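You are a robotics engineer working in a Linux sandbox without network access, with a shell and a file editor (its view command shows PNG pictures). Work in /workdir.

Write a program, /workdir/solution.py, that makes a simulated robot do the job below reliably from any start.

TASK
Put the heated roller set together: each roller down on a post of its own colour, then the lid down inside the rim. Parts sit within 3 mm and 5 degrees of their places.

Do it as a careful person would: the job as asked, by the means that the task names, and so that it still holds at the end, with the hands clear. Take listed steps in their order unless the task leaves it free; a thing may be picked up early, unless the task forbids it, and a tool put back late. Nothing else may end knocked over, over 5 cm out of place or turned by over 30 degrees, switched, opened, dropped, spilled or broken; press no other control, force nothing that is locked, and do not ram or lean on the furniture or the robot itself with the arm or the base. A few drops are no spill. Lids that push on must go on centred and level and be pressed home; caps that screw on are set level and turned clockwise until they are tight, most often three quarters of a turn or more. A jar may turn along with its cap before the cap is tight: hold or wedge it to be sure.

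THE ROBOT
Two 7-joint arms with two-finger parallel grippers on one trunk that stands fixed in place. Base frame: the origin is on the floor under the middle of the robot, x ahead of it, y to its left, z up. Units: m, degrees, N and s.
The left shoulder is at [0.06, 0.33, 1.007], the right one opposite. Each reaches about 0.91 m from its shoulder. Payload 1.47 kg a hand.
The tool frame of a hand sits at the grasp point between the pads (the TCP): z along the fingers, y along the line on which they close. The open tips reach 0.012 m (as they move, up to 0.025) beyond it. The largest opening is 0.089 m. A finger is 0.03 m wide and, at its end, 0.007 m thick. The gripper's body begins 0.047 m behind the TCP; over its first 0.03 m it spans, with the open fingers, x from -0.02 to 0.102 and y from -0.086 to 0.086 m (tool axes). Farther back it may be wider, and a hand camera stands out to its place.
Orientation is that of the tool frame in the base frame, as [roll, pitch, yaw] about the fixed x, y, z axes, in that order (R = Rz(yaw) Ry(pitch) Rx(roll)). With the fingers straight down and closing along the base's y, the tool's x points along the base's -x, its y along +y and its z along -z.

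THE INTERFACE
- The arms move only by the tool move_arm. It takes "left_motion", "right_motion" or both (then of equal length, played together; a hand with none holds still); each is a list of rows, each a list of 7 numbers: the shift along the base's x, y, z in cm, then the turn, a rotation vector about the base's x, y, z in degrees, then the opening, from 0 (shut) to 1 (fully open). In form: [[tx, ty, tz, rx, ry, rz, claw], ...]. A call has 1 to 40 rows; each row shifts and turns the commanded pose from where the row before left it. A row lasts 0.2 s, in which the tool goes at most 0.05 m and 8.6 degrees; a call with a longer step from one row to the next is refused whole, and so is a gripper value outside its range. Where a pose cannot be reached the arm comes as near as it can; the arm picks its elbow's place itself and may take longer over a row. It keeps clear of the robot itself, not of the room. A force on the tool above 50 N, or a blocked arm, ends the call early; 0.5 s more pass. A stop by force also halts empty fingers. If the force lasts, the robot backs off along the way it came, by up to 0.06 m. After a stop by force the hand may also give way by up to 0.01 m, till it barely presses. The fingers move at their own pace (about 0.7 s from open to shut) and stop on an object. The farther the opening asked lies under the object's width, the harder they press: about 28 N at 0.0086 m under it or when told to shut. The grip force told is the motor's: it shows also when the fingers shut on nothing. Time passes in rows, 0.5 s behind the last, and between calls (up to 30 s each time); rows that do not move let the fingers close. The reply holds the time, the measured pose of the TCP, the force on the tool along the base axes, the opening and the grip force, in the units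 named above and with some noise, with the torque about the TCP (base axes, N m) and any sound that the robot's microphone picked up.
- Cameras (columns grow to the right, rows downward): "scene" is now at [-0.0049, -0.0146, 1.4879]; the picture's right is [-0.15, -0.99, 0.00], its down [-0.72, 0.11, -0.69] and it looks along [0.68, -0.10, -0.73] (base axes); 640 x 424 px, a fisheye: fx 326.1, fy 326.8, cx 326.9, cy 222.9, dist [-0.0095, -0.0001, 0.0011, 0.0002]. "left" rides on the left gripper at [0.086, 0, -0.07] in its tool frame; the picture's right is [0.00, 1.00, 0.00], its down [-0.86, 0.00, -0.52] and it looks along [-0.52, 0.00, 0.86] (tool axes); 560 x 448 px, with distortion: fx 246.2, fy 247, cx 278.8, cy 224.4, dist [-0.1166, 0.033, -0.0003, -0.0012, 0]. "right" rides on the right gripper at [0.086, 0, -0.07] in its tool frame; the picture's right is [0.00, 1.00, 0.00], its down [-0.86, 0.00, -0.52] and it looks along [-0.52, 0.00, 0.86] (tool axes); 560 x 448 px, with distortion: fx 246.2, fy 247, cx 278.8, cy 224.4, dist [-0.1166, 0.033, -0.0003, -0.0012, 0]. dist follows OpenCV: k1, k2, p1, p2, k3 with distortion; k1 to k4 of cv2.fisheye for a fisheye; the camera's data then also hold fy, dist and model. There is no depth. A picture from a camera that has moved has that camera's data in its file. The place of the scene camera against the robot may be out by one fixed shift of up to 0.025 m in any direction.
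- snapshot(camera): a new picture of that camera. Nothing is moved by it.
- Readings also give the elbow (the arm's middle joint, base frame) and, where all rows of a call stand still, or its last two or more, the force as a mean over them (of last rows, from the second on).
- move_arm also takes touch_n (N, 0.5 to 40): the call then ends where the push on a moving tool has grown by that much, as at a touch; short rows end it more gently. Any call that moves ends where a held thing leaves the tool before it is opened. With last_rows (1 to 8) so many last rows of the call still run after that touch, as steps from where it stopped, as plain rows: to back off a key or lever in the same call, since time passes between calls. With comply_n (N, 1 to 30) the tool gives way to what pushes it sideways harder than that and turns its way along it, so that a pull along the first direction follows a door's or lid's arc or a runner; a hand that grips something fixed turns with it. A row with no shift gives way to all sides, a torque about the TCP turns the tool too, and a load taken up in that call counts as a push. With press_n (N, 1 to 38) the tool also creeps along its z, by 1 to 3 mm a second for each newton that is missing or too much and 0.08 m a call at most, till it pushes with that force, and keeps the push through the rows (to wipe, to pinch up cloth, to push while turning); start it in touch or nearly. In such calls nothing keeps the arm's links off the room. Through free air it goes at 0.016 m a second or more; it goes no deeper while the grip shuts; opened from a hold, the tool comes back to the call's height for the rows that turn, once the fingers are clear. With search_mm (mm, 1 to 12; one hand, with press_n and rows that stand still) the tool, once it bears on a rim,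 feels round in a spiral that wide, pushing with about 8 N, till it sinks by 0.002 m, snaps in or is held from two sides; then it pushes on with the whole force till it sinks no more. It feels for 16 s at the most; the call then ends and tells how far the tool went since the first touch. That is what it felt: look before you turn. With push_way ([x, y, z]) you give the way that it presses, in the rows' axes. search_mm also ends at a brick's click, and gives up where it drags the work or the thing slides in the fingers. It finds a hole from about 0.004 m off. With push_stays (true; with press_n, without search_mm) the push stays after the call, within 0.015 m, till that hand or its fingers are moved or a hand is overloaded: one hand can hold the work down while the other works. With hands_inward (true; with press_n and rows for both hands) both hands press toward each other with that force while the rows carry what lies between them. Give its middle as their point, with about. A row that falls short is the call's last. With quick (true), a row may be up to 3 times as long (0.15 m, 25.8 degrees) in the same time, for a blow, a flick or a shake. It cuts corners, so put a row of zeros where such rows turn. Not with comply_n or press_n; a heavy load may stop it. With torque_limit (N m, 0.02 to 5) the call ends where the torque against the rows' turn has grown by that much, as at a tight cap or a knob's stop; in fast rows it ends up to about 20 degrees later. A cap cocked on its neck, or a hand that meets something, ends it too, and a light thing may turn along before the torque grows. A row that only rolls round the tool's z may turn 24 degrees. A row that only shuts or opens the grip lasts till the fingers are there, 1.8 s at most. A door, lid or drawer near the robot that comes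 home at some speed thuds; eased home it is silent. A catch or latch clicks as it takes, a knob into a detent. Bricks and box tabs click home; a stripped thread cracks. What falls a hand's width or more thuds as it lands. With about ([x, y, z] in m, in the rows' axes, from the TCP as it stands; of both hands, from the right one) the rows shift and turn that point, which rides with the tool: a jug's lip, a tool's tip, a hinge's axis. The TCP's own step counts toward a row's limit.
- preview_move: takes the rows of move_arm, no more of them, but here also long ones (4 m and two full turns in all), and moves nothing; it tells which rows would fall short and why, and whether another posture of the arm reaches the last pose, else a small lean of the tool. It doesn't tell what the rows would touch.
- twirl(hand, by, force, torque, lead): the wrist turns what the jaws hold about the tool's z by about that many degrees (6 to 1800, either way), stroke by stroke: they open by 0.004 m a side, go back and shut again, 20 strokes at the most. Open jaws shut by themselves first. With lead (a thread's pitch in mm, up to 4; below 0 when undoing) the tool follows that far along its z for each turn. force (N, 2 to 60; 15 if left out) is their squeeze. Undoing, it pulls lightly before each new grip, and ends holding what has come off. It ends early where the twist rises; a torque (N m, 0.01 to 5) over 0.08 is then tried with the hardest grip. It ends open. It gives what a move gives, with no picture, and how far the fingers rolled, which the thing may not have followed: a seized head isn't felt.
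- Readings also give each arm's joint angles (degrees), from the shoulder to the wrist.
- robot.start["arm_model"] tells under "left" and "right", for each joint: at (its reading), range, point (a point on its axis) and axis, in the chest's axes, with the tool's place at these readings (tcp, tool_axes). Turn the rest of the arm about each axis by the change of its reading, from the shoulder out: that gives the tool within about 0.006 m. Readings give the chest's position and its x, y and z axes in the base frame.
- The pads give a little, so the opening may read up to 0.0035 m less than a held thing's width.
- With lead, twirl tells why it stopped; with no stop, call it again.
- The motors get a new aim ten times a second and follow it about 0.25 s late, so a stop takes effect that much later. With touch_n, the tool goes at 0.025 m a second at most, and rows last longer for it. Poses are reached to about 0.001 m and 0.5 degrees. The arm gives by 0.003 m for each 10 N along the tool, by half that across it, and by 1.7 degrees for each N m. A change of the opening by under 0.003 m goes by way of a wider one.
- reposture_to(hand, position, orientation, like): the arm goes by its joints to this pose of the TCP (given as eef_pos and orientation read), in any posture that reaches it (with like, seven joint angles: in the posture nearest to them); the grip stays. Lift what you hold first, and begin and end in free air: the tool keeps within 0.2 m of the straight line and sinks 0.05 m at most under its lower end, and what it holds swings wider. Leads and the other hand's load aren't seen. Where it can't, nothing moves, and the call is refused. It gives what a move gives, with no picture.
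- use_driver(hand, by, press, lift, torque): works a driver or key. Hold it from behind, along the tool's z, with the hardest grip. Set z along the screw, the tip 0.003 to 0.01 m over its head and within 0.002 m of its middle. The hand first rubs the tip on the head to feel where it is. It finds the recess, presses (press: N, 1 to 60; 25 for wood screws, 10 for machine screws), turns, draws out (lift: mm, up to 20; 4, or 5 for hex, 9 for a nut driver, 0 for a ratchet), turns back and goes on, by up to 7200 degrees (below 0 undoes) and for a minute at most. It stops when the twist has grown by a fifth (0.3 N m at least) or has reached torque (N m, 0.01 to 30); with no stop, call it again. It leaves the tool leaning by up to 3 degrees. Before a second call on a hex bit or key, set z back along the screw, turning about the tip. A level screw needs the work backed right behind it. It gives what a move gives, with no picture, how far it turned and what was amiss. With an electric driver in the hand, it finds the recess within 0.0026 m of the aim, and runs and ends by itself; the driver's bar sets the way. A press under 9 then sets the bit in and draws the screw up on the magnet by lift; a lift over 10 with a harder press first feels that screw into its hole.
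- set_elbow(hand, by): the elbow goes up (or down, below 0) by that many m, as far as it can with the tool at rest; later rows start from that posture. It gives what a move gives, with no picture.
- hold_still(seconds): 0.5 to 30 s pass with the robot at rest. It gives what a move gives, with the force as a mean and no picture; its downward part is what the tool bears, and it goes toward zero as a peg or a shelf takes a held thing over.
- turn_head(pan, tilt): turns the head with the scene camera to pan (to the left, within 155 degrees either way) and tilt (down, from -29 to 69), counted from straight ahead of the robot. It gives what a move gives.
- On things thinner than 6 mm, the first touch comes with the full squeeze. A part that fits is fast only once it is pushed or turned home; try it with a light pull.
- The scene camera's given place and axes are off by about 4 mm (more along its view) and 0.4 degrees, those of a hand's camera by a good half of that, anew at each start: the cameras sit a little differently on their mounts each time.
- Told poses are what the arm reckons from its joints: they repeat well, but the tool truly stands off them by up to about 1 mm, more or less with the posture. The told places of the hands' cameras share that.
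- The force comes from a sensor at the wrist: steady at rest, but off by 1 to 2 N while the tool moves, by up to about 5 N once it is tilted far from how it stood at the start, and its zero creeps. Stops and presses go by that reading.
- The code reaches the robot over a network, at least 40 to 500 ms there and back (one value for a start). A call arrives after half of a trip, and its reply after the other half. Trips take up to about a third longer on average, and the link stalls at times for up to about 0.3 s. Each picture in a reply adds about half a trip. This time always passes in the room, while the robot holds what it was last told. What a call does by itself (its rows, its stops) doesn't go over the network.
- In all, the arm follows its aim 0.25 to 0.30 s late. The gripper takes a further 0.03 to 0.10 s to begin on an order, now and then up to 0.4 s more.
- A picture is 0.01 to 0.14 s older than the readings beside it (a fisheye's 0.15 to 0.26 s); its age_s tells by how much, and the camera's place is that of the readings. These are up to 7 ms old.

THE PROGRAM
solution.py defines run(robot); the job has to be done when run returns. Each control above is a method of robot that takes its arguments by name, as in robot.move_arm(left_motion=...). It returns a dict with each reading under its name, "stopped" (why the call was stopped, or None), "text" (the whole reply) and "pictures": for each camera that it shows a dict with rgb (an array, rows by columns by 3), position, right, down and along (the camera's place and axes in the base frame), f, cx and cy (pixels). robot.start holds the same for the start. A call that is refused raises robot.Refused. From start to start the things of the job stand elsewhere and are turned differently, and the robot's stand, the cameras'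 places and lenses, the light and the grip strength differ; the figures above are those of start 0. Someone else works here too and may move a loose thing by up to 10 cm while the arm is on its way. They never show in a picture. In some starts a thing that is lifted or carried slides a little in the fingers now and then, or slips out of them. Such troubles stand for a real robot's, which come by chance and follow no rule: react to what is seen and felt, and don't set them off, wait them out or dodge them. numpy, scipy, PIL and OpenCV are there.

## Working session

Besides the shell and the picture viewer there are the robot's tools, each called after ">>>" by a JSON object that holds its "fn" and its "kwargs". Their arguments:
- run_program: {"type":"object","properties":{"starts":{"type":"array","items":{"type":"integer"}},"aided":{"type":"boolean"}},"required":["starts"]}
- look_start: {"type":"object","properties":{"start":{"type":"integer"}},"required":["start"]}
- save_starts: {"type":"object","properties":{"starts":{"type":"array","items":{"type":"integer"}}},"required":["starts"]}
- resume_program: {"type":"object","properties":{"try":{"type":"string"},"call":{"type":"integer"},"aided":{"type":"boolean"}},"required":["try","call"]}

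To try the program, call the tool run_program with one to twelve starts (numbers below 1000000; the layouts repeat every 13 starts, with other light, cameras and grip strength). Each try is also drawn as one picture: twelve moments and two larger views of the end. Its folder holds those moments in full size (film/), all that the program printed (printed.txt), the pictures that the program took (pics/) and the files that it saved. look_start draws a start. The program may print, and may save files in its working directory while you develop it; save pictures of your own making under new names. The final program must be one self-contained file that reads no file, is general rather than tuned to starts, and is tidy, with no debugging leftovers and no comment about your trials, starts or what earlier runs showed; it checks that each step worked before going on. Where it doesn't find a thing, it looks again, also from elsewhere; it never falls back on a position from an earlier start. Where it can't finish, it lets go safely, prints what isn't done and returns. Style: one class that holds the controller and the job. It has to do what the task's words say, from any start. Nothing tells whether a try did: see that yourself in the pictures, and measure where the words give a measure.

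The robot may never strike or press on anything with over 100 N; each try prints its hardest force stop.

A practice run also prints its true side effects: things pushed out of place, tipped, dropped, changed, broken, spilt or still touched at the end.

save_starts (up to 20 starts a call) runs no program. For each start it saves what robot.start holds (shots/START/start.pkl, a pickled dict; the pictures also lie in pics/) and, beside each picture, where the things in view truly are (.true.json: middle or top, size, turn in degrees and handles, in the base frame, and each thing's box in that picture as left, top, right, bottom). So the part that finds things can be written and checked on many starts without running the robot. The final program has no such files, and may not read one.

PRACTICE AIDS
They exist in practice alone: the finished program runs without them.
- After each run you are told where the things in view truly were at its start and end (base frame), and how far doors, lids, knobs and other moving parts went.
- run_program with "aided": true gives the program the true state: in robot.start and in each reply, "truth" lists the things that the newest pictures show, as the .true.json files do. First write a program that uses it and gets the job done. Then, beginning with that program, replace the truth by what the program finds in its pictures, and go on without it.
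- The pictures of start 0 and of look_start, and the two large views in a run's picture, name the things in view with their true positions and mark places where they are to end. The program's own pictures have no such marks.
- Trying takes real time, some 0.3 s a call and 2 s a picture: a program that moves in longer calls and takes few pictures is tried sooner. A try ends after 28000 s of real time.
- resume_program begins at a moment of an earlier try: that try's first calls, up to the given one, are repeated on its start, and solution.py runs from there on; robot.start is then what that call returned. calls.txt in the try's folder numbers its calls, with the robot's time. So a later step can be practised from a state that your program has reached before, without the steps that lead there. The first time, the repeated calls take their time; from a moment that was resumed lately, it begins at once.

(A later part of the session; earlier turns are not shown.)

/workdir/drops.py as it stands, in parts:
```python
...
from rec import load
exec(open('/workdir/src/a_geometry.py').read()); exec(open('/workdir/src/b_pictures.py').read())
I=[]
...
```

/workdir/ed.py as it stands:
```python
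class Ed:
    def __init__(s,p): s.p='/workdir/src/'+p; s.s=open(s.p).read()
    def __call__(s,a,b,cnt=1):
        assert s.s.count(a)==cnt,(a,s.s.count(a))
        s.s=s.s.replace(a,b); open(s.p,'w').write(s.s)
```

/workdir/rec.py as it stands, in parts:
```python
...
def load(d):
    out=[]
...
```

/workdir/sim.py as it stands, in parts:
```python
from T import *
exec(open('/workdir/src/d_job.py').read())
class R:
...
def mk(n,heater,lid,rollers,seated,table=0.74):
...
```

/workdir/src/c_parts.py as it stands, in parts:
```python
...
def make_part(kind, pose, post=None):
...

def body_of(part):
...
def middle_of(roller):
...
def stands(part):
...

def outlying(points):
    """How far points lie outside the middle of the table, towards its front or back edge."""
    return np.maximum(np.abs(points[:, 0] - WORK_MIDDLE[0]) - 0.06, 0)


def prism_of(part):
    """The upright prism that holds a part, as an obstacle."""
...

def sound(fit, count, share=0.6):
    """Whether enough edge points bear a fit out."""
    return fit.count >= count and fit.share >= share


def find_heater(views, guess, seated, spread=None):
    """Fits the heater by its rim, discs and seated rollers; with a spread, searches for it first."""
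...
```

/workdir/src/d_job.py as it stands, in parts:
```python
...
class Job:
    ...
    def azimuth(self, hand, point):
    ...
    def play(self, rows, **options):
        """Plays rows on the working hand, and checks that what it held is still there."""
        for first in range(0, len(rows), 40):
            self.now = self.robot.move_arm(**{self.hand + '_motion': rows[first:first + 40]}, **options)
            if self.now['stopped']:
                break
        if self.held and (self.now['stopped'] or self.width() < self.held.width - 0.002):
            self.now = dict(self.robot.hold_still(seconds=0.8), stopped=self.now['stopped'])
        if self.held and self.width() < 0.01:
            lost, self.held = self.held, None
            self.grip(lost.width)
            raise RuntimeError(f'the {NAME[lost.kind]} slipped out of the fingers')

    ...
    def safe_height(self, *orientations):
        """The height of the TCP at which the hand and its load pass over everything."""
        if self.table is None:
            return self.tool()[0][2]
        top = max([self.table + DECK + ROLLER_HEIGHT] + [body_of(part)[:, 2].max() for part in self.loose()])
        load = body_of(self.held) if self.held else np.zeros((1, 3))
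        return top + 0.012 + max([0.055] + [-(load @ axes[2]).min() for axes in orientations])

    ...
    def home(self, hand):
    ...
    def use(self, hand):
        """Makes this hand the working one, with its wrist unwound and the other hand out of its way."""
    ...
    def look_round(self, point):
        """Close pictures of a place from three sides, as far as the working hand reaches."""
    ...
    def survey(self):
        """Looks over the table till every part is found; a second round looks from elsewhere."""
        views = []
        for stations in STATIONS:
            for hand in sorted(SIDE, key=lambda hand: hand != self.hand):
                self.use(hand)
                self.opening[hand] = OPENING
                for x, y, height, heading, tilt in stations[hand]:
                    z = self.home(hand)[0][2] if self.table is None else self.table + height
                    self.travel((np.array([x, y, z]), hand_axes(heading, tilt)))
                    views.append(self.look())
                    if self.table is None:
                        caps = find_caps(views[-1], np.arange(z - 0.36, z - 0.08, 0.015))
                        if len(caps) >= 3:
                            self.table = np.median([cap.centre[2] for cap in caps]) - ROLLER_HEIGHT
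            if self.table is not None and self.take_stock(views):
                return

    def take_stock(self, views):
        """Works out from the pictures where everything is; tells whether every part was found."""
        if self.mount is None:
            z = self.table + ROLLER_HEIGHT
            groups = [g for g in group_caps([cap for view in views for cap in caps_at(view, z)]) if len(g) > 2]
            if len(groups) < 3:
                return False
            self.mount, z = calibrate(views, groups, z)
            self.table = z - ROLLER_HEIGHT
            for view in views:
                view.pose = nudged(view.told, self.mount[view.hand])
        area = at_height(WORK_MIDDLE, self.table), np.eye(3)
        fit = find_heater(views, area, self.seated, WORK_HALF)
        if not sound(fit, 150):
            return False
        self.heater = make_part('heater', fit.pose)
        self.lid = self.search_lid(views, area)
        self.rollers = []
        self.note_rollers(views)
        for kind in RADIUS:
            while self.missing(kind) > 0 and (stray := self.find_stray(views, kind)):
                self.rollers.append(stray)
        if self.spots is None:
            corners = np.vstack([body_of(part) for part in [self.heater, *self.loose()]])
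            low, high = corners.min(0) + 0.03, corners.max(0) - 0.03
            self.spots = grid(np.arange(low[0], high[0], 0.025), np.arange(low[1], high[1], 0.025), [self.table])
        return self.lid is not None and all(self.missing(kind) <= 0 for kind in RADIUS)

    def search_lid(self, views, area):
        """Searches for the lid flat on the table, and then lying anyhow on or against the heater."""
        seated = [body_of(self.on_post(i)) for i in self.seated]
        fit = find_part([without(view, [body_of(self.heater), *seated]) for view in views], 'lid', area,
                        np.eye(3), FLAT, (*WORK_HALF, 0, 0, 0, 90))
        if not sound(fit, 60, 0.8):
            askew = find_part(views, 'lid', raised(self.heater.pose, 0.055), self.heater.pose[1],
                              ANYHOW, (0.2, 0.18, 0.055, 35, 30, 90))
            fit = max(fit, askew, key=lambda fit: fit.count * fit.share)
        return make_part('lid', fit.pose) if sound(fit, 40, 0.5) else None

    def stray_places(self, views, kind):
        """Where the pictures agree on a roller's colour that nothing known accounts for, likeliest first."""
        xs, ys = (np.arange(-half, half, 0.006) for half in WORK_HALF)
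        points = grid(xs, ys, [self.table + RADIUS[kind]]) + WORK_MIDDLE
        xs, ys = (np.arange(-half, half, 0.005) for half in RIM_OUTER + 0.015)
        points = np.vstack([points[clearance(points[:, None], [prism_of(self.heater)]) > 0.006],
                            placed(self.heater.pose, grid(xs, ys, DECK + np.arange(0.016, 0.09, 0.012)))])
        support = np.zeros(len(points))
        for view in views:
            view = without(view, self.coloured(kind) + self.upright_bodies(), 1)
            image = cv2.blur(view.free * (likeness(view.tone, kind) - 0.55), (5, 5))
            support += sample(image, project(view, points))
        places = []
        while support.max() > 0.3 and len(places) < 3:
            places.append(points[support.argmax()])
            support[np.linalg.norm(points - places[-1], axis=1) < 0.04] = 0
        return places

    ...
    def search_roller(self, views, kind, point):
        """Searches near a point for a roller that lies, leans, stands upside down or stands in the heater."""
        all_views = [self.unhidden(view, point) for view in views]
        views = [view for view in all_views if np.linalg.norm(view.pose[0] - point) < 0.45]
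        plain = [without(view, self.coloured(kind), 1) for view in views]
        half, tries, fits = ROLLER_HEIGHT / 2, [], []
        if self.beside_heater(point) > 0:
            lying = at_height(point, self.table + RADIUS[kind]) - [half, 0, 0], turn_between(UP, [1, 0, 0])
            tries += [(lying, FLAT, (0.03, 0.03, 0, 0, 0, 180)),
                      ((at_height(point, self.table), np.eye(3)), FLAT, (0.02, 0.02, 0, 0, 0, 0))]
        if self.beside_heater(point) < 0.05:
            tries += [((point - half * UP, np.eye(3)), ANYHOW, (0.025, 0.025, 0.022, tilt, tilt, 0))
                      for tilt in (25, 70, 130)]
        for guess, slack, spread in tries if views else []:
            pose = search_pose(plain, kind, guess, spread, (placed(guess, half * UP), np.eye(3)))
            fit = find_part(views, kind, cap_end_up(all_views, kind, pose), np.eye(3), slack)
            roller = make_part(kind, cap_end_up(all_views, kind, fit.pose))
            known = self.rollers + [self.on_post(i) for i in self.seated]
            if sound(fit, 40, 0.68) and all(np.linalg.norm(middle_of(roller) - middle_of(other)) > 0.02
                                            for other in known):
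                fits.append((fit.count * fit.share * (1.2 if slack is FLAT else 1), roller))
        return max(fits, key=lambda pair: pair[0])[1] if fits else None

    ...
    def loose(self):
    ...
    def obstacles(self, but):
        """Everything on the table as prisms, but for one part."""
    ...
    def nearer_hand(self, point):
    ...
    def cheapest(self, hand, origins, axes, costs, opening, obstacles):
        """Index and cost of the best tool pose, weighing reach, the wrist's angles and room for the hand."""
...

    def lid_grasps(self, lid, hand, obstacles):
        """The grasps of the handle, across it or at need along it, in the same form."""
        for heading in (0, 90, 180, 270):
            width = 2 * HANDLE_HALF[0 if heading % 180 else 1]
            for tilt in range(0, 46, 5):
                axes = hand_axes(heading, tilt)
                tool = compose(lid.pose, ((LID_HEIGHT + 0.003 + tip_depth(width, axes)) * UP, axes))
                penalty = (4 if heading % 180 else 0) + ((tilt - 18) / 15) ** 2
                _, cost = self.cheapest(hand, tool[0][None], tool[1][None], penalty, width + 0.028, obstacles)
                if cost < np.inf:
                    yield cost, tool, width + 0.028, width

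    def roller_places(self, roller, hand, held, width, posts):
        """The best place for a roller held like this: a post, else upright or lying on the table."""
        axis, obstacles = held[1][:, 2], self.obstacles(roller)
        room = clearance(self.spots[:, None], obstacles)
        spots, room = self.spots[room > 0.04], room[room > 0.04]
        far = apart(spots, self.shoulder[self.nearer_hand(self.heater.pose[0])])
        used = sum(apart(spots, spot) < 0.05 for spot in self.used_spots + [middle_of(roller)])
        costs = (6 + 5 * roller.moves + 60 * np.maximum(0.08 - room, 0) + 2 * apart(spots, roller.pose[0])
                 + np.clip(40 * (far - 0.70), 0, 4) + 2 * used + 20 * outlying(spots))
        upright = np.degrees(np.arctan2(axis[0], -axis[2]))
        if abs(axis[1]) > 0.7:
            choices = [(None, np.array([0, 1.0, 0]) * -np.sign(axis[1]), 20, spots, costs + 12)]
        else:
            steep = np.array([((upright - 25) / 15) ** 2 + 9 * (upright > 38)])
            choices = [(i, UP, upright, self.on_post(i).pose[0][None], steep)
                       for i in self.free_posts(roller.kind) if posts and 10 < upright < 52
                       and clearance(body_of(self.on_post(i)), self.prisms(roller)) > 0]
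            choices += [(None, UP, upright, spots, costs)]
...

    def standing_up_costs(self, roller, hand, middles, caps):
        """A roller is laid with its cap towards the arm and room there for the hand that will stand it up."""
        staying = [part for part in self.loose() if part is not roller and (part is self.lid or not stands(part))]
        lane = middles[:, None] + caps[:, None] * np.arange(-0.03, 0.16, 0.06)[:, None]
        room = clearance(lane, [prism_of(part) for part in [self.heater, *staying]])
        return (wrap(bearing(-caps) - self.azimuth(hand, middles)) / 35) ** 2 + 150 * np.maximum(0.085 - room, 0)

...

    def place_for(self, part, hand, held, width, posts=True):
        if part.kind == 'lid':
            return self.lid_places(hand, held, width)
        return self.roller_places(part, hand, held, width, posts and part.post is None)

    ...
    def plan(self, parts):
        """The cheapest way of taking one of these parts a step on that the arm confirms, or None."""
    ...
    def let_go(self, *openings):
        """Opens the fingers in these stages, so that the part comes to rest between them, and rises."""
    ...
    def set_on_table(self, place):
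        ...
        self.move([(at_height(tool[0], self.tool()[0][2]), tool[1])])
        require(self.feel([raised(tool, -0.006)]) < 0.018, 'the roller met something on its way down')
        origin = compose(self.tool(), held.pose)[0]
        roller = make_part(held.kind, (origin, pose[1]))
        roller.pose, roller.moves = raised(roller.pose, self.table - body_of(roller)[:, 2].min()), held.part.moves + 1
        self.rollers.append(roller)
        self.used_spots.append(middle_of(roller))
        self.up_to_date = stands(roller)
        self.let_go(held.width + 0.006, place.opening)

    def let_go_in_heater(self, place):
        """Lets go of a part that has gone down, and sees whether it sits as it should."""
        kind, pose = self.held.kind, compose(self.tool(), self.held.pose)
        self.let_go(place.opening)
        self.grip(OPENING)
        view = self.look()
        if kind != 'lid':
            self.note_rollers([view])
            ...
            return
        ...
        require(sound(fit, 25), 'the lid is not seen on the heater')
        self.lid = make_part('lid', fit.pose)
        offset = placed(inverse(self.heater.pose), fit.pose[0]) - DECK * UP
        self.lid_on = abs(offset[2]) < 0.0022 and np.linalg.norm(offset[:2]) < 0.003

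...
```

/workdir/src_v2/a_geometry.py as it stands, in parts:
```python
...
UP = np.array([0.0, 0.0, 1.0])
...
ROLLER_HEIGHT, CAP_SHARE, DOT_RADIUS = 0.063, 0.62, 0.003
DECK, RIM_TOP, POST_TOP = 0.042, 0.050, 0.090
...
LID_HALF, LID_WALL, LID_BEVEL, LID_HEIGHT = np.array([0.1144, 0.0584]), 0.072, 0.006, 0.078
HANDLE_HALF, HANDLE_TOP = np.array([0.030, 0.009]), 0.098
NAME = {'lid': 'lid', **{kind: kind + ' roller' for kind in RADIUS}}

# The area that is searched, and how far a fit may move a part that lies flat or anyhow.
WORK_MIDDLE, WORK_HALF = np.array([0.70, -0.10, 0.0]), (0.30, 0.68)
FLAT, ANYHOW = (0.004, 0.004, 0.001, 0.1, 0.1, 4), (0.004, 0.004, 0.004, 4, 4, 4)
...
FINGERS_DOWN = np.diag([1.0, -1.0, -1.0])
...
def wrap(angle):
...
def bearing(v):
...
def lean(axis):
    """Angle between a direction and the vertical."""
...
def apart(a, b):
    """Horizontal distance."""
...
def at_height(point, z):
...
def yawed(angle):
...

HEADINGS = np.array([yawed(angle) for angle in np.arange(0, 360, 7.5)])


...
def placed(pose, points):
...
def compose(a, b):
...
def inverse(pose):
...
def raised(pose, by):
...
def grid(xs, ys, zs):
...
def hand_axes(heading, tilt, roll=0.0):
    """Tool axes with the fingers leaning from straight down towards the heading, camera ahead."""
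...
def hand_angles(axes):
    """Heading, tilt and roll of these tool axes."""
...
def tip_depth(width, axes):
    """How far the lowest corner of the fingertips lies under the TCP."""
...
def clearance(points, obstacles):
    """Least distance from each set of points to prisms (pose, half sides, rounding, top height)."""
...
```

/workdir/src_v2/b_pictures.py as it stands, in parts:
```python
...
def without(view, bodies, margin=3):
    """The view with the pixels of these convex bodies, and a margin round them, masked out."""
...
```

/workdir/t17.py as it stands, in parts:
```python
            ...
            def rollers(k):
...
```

View /workdir/m.png

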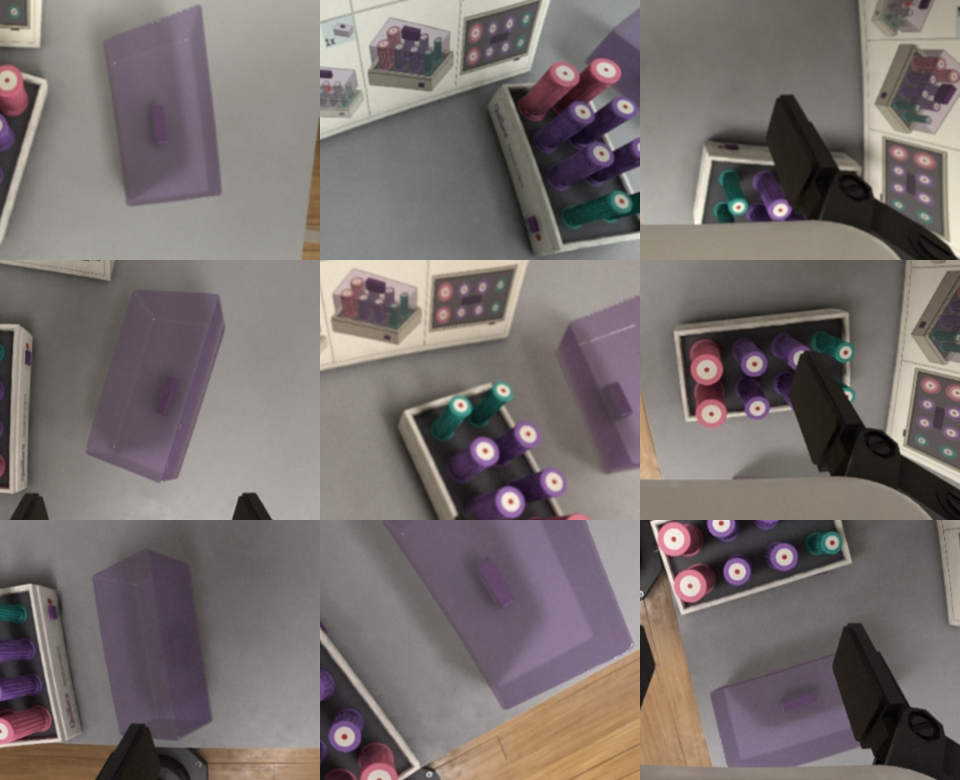

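```bash
cd /workdir && cp -r src src_v3 && python - <<'E'
from ed import Ed
rep=Ed('a_geometry.py')
rep("""HANDLE_HALF, HANDLE_TOP = np.array([0.030, 0.009]), 0.098
""","""HANDLE_HALF, HANDLE_TOP = np.array([0.030, 0.009]), 0.098
LID_THICKNESS, OVERTURNED = 0.002, 154
""")
rep("""HEADINGS = np.array([yawed(angle) for angle in np.arange(0, 360, 7.5)])
""","""def rolled(angle):
    return Rotation.from_euler('x', angle, degrees=True).as_matrix()


HEADINGS = np.array([yawed(angle) for angle in np.arange(0, 360, 7.5)])
""")
rep=Ed('c_parts.py')
rep("""def outlying(points):""","""def resting(part, z):
    \"\"\"The part's pose with its lowest corner at this height.\"\"\"
    return raised(part.pose, z - body_of(part)[:, 2].min())


def outlying(points):""")
rep=Ed('d_job.py')
rep("""        if self.held and self.width() < 0.01:
""","""        if self.held and self.width() < min(0.01, self.held.width - 0.005):
""")
rep("""        top = max([self.table + DECK + ROLLER_HEIGHT] + [body_of(part)[:, 2].max() for part in self.loose()])
""","""        lid_lost = self.seated and not self.lid and not self.held
        top = self.table + DECK + ROLLER_HEIGHT + (HANDLE_TOP + 0.03 if lid_lost else 0)
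        top = max([top] + [body_of(part)[:, 2].max() for part in self.loose()])
""")
rep("""                    z = self.home(hand)[0][2] if self.table is None else self.table + height
""","""                    z = self.home(hand)[0][2] if self.table is None else max(self.table + height, self.safe_height())
""")
a=rep.s.index("    def search_lid("); b=rep.s.index("    def stray_places(")
rep(rep.s[a:b],'''    def search_lid(self, views):
        """Searches for the lid upright on the table; failing that, more closely and however it may have fallen."""
        def on_table(roll, point, spread):
            heater = [body_of(part) for part in [self.heater, *map(self.on_post, self.seated)]]
            guess = resting(make_part('lid', (point, rolled(roll))), self.table)
            return find_part([without(view, heater) for view in views], 'lid', guess, np.eye(3),
                             FLAT if roll % 90 == 0 else ANYHOW, (*spread, 0, 0, 0, 90))

        def on_heater():
            return find_part(views, 'lid', raised(self.heater.pose, 0.055), self.heater.pose[1],
                             ANYHOW, (0.2, 0.18, 0.055, 35, 30, 90))

        fit = on_table(0, WORK_MIDDLE, WORK_HALF)
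        if not sound(fit, 60, 0.85):
            point = max(fit, on_heater(), key=merit).pose[0]
            self.use(self.nearer_hand(point))
            views += self.look_round(point)
            fit = max(on_heater(), *(on_table(roll, point, (0.12, 0.12))
                                     for roll in (0, 90, -90, OVERTURNED, -OVERTURNED)), key=merit)
        return make_part('lid', fit.pose) if sound(fit, 40, 0.5) else None

''')
rep("self.lid = self.search_lid(views, area)","self.lid = self.search_lid(views)")
rep("""        area = at_height(WORK_MIDDLE, self.table), np.eye(3)
        fit = find_heater(views, area, self.seated, WORK_HALF)
""","""        fit = find_heater(views, (at_height(WORK_MIDDLE, self.table), np.eye(3)), self.seated, WORK_HALF)
""")
rep("fits.append((fit.count * fit.share * (1.2","fits.append((merit(fit) * (1.2")
a=rep.s.index("    def lid_grasps("); b=rep.s.index("    def roller_places(")
rep(rep.s[a:b],'''    def lid_grasps(self, lid, hand, obstacles):
        """The grasps of the lid, in the same form."""
        for hold, width, penalty in lid_holds(lean(lid.pose[1][:, 2])):
            tool = compose(lid.pose, hold)
            _, cost = self.cheapest(hand, tool[0][None], tool[1][None], penalty, width + 0.028, obstacles)
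            if cost < np.inf:
                yield cost, tool, width + 0.028, width

    def free_spots(self, part, hand, radius):
        """Spots on the table with this much room for a part, and what each costs."""
        room = clearance(self.spots[:, None], self.obstacles(part))
        spots, room = self.spots[room > radius], room[room > radius]
        far = apart(spots, self.shoulder[self.nearer_hand(self.heater.pose[0])])
        used = sum(apart(spots, spot) < 0.05 for spot in self.used_spots + [part.pose[0]])
        return spots, (6 + 5 * part.moves + 60 * np.maximum(radius + 0.04 - room, 0) + 2 * apart(spots, part.pose[0])
                       + np.clip(40 * (far - 0.70), 0, 4) + 2 * used + 500 * radius * outlying(spots))

''')
rep("""        room = clearance(self.spots[:, None], obstacles)
        spots, room = self.spots[room > 0.04], room[room > 0.04]
        far = apart(spots, self.shoulder[self.nearer_hand(self.heater.pose[0])])
        used = sum(apart(spots, spot) < 0.05 for spot in self.used_spots + [middle_of(roller)])
        costs = (6 + 5 * roller.moves + 60 * np.maximum(0.08 - room, 0) + 2 * apart(spots, roller.pose[0])
                 + np.clip(40 * (far - 0.70), 0, 4) + 2 * used + 20 * outlying(spots))
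""","""        spots, costs = self.free_spots(roller, 0.04)
""")
rep("def free_spots(self, part, hand, radius)","def free_spots(self, part, radius)")
a=rep.s.index("    def standing_up_costs("); b=rep.s.index("    def place_for(")
rep(rep.s[a:b],'''    def standing_up_costs(self, part, hand, points, tops):
        """A part is laid with its top towards the arm and room there for the hand that will stand it up."""
        staying = [other for other in self.loose() if other is not part and (other is self.lid or not stands(other))]
        lane = points[:, None] + tops[:, None] * np.arange(-0.03, 0.16, 0.06)[:, None]
        room = clearance(lane, [prism_of(other) for other in [self.heater, *staying]])
        return (wrap(bearing(-tops) - self.azimuth(hand, points)) / 35) ** 2 + 150 * np.maximum(0.085 - room, 0)

    def lid_places(self, lid, hand, held, width):
        """The best place for the lid held like this: in the rim, else upright or on its side on the table."""
        tools = [compose(compose(self.heater.pose, (DECK * UP, yawed(turn))), inverse(held)) for turn in (0, 180)]
        i, cost = self.cheapest(hand, *map(np.array, zip(*tools)), 0, width, [])
        best = SimpleNamespace(cost=cost, tool=tools[i], post=None, opening=width + 0.02, in_heater=True)
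        spots, spot_costs = self.free_spots(lid, 0.15)
        for roll in (0, 90, -90) if cost == np.inf and len(spots) else ():
            pose = resting(make_part('lid', (-LID_HEIGHT / 2 * rolled(roll)[:, 2], rolled(roll))), 0)
            offset, level = compose(pose, inverse(held))
            turns, feet = np.tile(HEADINGS, (len(spots), 1, 1)), np.repeat(spots, len(HEADINGS), axis=0)
            origins, axes, costs = feet + turns @ offset, turns @ level, np.repeat(spot_costs, len(HEADINGS))
            if roll:
                tops = turns @ pose[1][:, 2]
                costs = costs + 12 + self.standing_up_costs(lid, hand, feet + 0.06 * tops, tops)
            i, cost = self.cheapest(hand, origins, axes, costs, best.opening, self.obstacles(lid))
            if cost < best.cost:
                best.cost, best.tool, best.in_heater = cost, (origins[i], axes[i]), False
        return best

''')
rep("return self.lid_places(hand, held, width)","return self.lid_places(part, hand, held, width)")
rep("""        \"\"\"Sets the held roller on a free spot, from where it can be gripped better.\"\"\"""","""        \"\"\"Sets the held part on a free spot, from where it can be gripped better.\"\"\"""")
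rep("""'the roller met something on its way down')
        origin = compose(self.tool(), held.pose)[0]
        roller = make_part(held.kind, (origin, pose[1]))
        roller.pose, roller.moves = raised(roller.pose, self.table - body_of(roller)[:, 2].min()), held.part.moves + 1
        self.rollers.append(roller)
        self.used_spots.append(middle_of(roller))
        self.up_to_date = stands(roller)
        self.let_go(held.width + 0.006, place.opening)
""","""f'the {NAME[held.kind]} met something on its way down')
        part = make_part(held.kind, (compose(self.tool(), held.pose)[0], pose[1]))
        part.pose, part.moves = resting(part, self.table), held.part.moves + 1
        if part.kind == 'lid':
            self.lid = part
        else:
            self.rollers.append(part)
        self.used_spots.append(part.pose[0])
        self.up_to_date = stands(part)
        self.let_go(held.width + 0.006, place.opening)
""")
rep("""        kind, pose = self.held.kind, compose(self.tool(), self.held.pose)
        self.let_go(place.opening)
""","""        kind, pose = self.held.kind, compose(self.tool(), self.held.pose)
        if kind == 'lid':
            self.lid = make_part(kind, pose)
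        self.let_go(place.opening)
""")
rep("""        self.lid = make_part('lid', fit.pose)
        offset""","""        self.lid.pose = fit.pose
        offset""")
rep=Ed('c_parts.py')
rep("""def sound(fit, count, share=0.6):""",'''def lid_holds(leaning):
    """Ways to hold the lid, as tool pose in its frame, width and cost.

    It is held across its handle, at need along it, and by an end wall where it lies overturned.
    """
    for heading in (0, 90, 180, 270):
        for tilt in range(-45 if leaning > 45 else 0, 46, 5):
            axes, width = hand_axes(heading, tilt), 2 * HANDLE_HALF[0 if heading % 180 else 1]
            if leaning < 120:
                cost = (4 if heading % 180 else 0) + ((abs(tilt) - 18) / 15) ** 2
                yield ((LID_HEIGHT + 0.003 + tip_depth(width, axes)) * UP, axes), width, cost
            if leaning > 60 and heading % 180:
                for end in (1, -1):
                    wall = np.array([end * (LID_HALF[0] - LID_THICKNESS / 2), 0, 0.003])
                    yield (wall, FINGERS_DOWN @ axes), LID_THICKNESS, 4


def merit(fit):
    return fit.count * fit.share


def sound(fit, count, share=0.6):''')
E
cat > t20.py <<'E'
from sim import *
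def show(p):
    if not p: print('no plan'); return
    pose=compose(p.place.tool,compose(inverse(p.tool),p.part.pose))
    print(p.hand,round(p.cost,1),'grasp',p.tool[0],hand_angles(p.tool[1]),'w',p.width,'-> heater' if p.place.in_heater else '->',p.place.tool[0],hand_angles(p.place.tool[1]),'lid',pose[0],'lean',round(lean(pose[1][:,2])),round(bearing(pose[1][:,2])))
    return pose
for d in ('013_start3','013_start5','013_start8'):
    V,H,table,T=pickle.load(open(f'flip_{d}.pkl','rb'))
    j=mk(3,(0,0,0),(0,0,0),[],range(8),table); j.heater=H; j.look_round=lambda p:[]; j.hand='right'
    j.spots=grid(np.arange(0.54,0.83,0.025),np.arange(-0.65,0.1,0.025),[table])
    fp=find_part
    def find_part(*a):
        f=fp(*a); print('   ',f.count,round(f.share,2),placed(f.pose,0.049*UP)*1000,round(lean(f.pose[1][:,2])),round(bearing(f.pose[1][:,0]))); return f
    t=time.time(); j.lid=j.search_lid(V); find_part=fp; print(T['centre'],T['yaw'],time.time()-t)
    for k in range(4):
        t=time.time(); p=j.plan([j.lid]); pose=show(p); print('   ',round(time.time()-t,1))
        if not p or p.place.in_heater: break
        j.lid=make_part('lid',pose)
E
python t20.py
```

```text
[0.759, -0.63, 0.788] 9.0 20.110220909118652
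right 33.5 grasp [ 0.64 -0.62  0.83] [-81.95  -3.95  -1.06] w 0.002 -> [ 0.57 -0.55  0.8 ] [-127.5   60.     0. ] lid [ 0.66 -0.62  0.8 ] lean 90 -128
    1.1
right 12.4 grasp [ 0.6 -0.7  0.8] [52.5 60.   0. ] w 0.06 -> heater [ 0.71 -0.36  0.89] [-107.31  -30.02    0.08] lid [ 0.71 -0.36  0.78] lean 0 -179
    0.5
[0.701, -0.48, 0.788] 163.0 20.147553205490112
right 34.3 grasp [ 0.6  -0.43  0.83] [-107.06  -14.42    0.09] w 0.002 -> [ 0.59 -0.39  0.8 ] [-135.   50.    0.] lid [ 0.67 -0.47  0.8 ] lean 90 -135
    1.3
right 10.8 grasp [ 0.59 -0.55  0.8 ] [45. 60.  0.] w 0.06 -> heater [ 0.68 -0.2   0.89] [ 85.87 -29.99   0.05] lid [ 0.68 -0.2   0.78] lean 0 -16
    0.5
[0.648, -0.314, 0.788] 8.0 19.793307304382324
right 33.7 grasp [ 0.53 -0.31  0.83] [-82.36 -13.99  -0.2 ] w 0.002 -> [ 0.58 -0.26  0.8 ] [-120.   50.    0.] lid [ 0.68 -0.32  0.8 ] lean 90 -120
    3.0
right 10.4 grasp [ 0.63 -0.41  0.8 ] [60. 60.  0.] w 0.06 -> heater [ 0.62 -0.06  0.89] [ 97.08 -30.01   0.04] lid [ 0.62 -0.06  0.78] lean 0 20
    0.4
```

```bash
cd /workdir; ls; wc -l src/*.py; cat build.py; cat hook_lid.py; ls runs
```

```text
T.py
aided.py
build.py
cam.py
dbg_tail.py
drops.py
ed.py
ex_base.py
flip_013_start3.pkl
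flip_013_start5.pkl
flip_013_start8.pkl
hook_drop.py
hook_lid.py
lg.py
m.png
m0.png
m1.png
m2.png
mont.py
o1.txt
o2.txt
pics
rec.py
rp.py
runs
shots
sim.py
solution.py
src
src_old
src_v1
src_v2
src_v3
start0
t1.py
t10.py
t11.py
t12.py
t13.py
t14.py
t15.py
t16.py
t17.py
t18.py
t19.py
t2.py
t20.py
t3.py
t4.py
t5.py
t6.py
t7.py
t8.py
t9.py
tab.py
  275 src/a_geometry.py
  278 src/b_pictures.py
  164 src/c_parts.py
  796 src/d_job.py
 1513 total
import glob,sys
s='\n\n'.join(open(f).read().rstrip('\n')+'\n' for f in sorted(glob.glob('/workdir/src/[a-d]_*.py')))
if '--debug' in sys.argv:
    s+=open('/workdir/dbg_tail.py').read()
    for a in sys.argv[2:]: s+='\n'+open(a).read()
open('/workdir/solution.py','w').write(s)
compile(s,'solution.py','exec')
print(len(s.split('\n')),'lines')
def HOOK(job):
    rng = np.random.default_rng(int(abs(job.now['left_eef_pos'][0]) * 1e5) + SALT)
    orig = job.deliver
    state = {'n': 0}
    def deliver():
        held = job.held
        if held.kind == 'lid' and state['n'] < 3:
            state['n'] += 1
            place = job.place_for(held.part, job.hand, held.pose, held.width)
            if state['n'] == 1: state['from'] = job.tool()
            a, b = state['from'], job.above(place.tool)
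            f = rng.uniform(0.5, 0.97)
            ha, hb = hand_angles(a[1]), hand_angles(b[1])
            def at(f): return at_height(a[0] + f * (b[0] - a[0]), b[0][2]), hand_axes(hb[0] + (1 - f) * ((ha[0] - hb[0] + 90) % 180 - 90), hb[1], hb[2])
            job.travel(at(f - 0.1))
            LOG('DROP lid at', placed(inverse(job.heater.pose), at(f)[0]))
            job.held = None; job.opening[job.hand] = 0.04
            job.move([at(f + 0.05)], 0.02)
            raise RuntimeError('dropped on purpose')
        return orig()
    job.deliver = deliver
SALT = 1
008_start1
008_start2
009_start0
009_start10
009_start11
009_start12
009_start13
009_start3
009_start4
009_start5
009_start6
009_start7
009_start8
009_start9
010_start0
010_start1
010_start10
010_start11
010_start12
010_start3
010_start4
010_start5
010_start6
010_start7
010_start8
010_start9
011_start0
011_start10
011_start7
012_start10
012_start11
012_start7
013_start0
013_start3
013_start5
013_start8
014_start20
014_start21
014_start22
014_start23
014_start24
014_start25
014_start26
014_start27
014_start28
014_start29
014_start30
014_start31
015_start23
015_start29
016_start32
016_start33
016_start34
016_start35
016_start36
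016_start37
016_start38
016_start39
016_start40
016_start41
016_start42
016_start43
```

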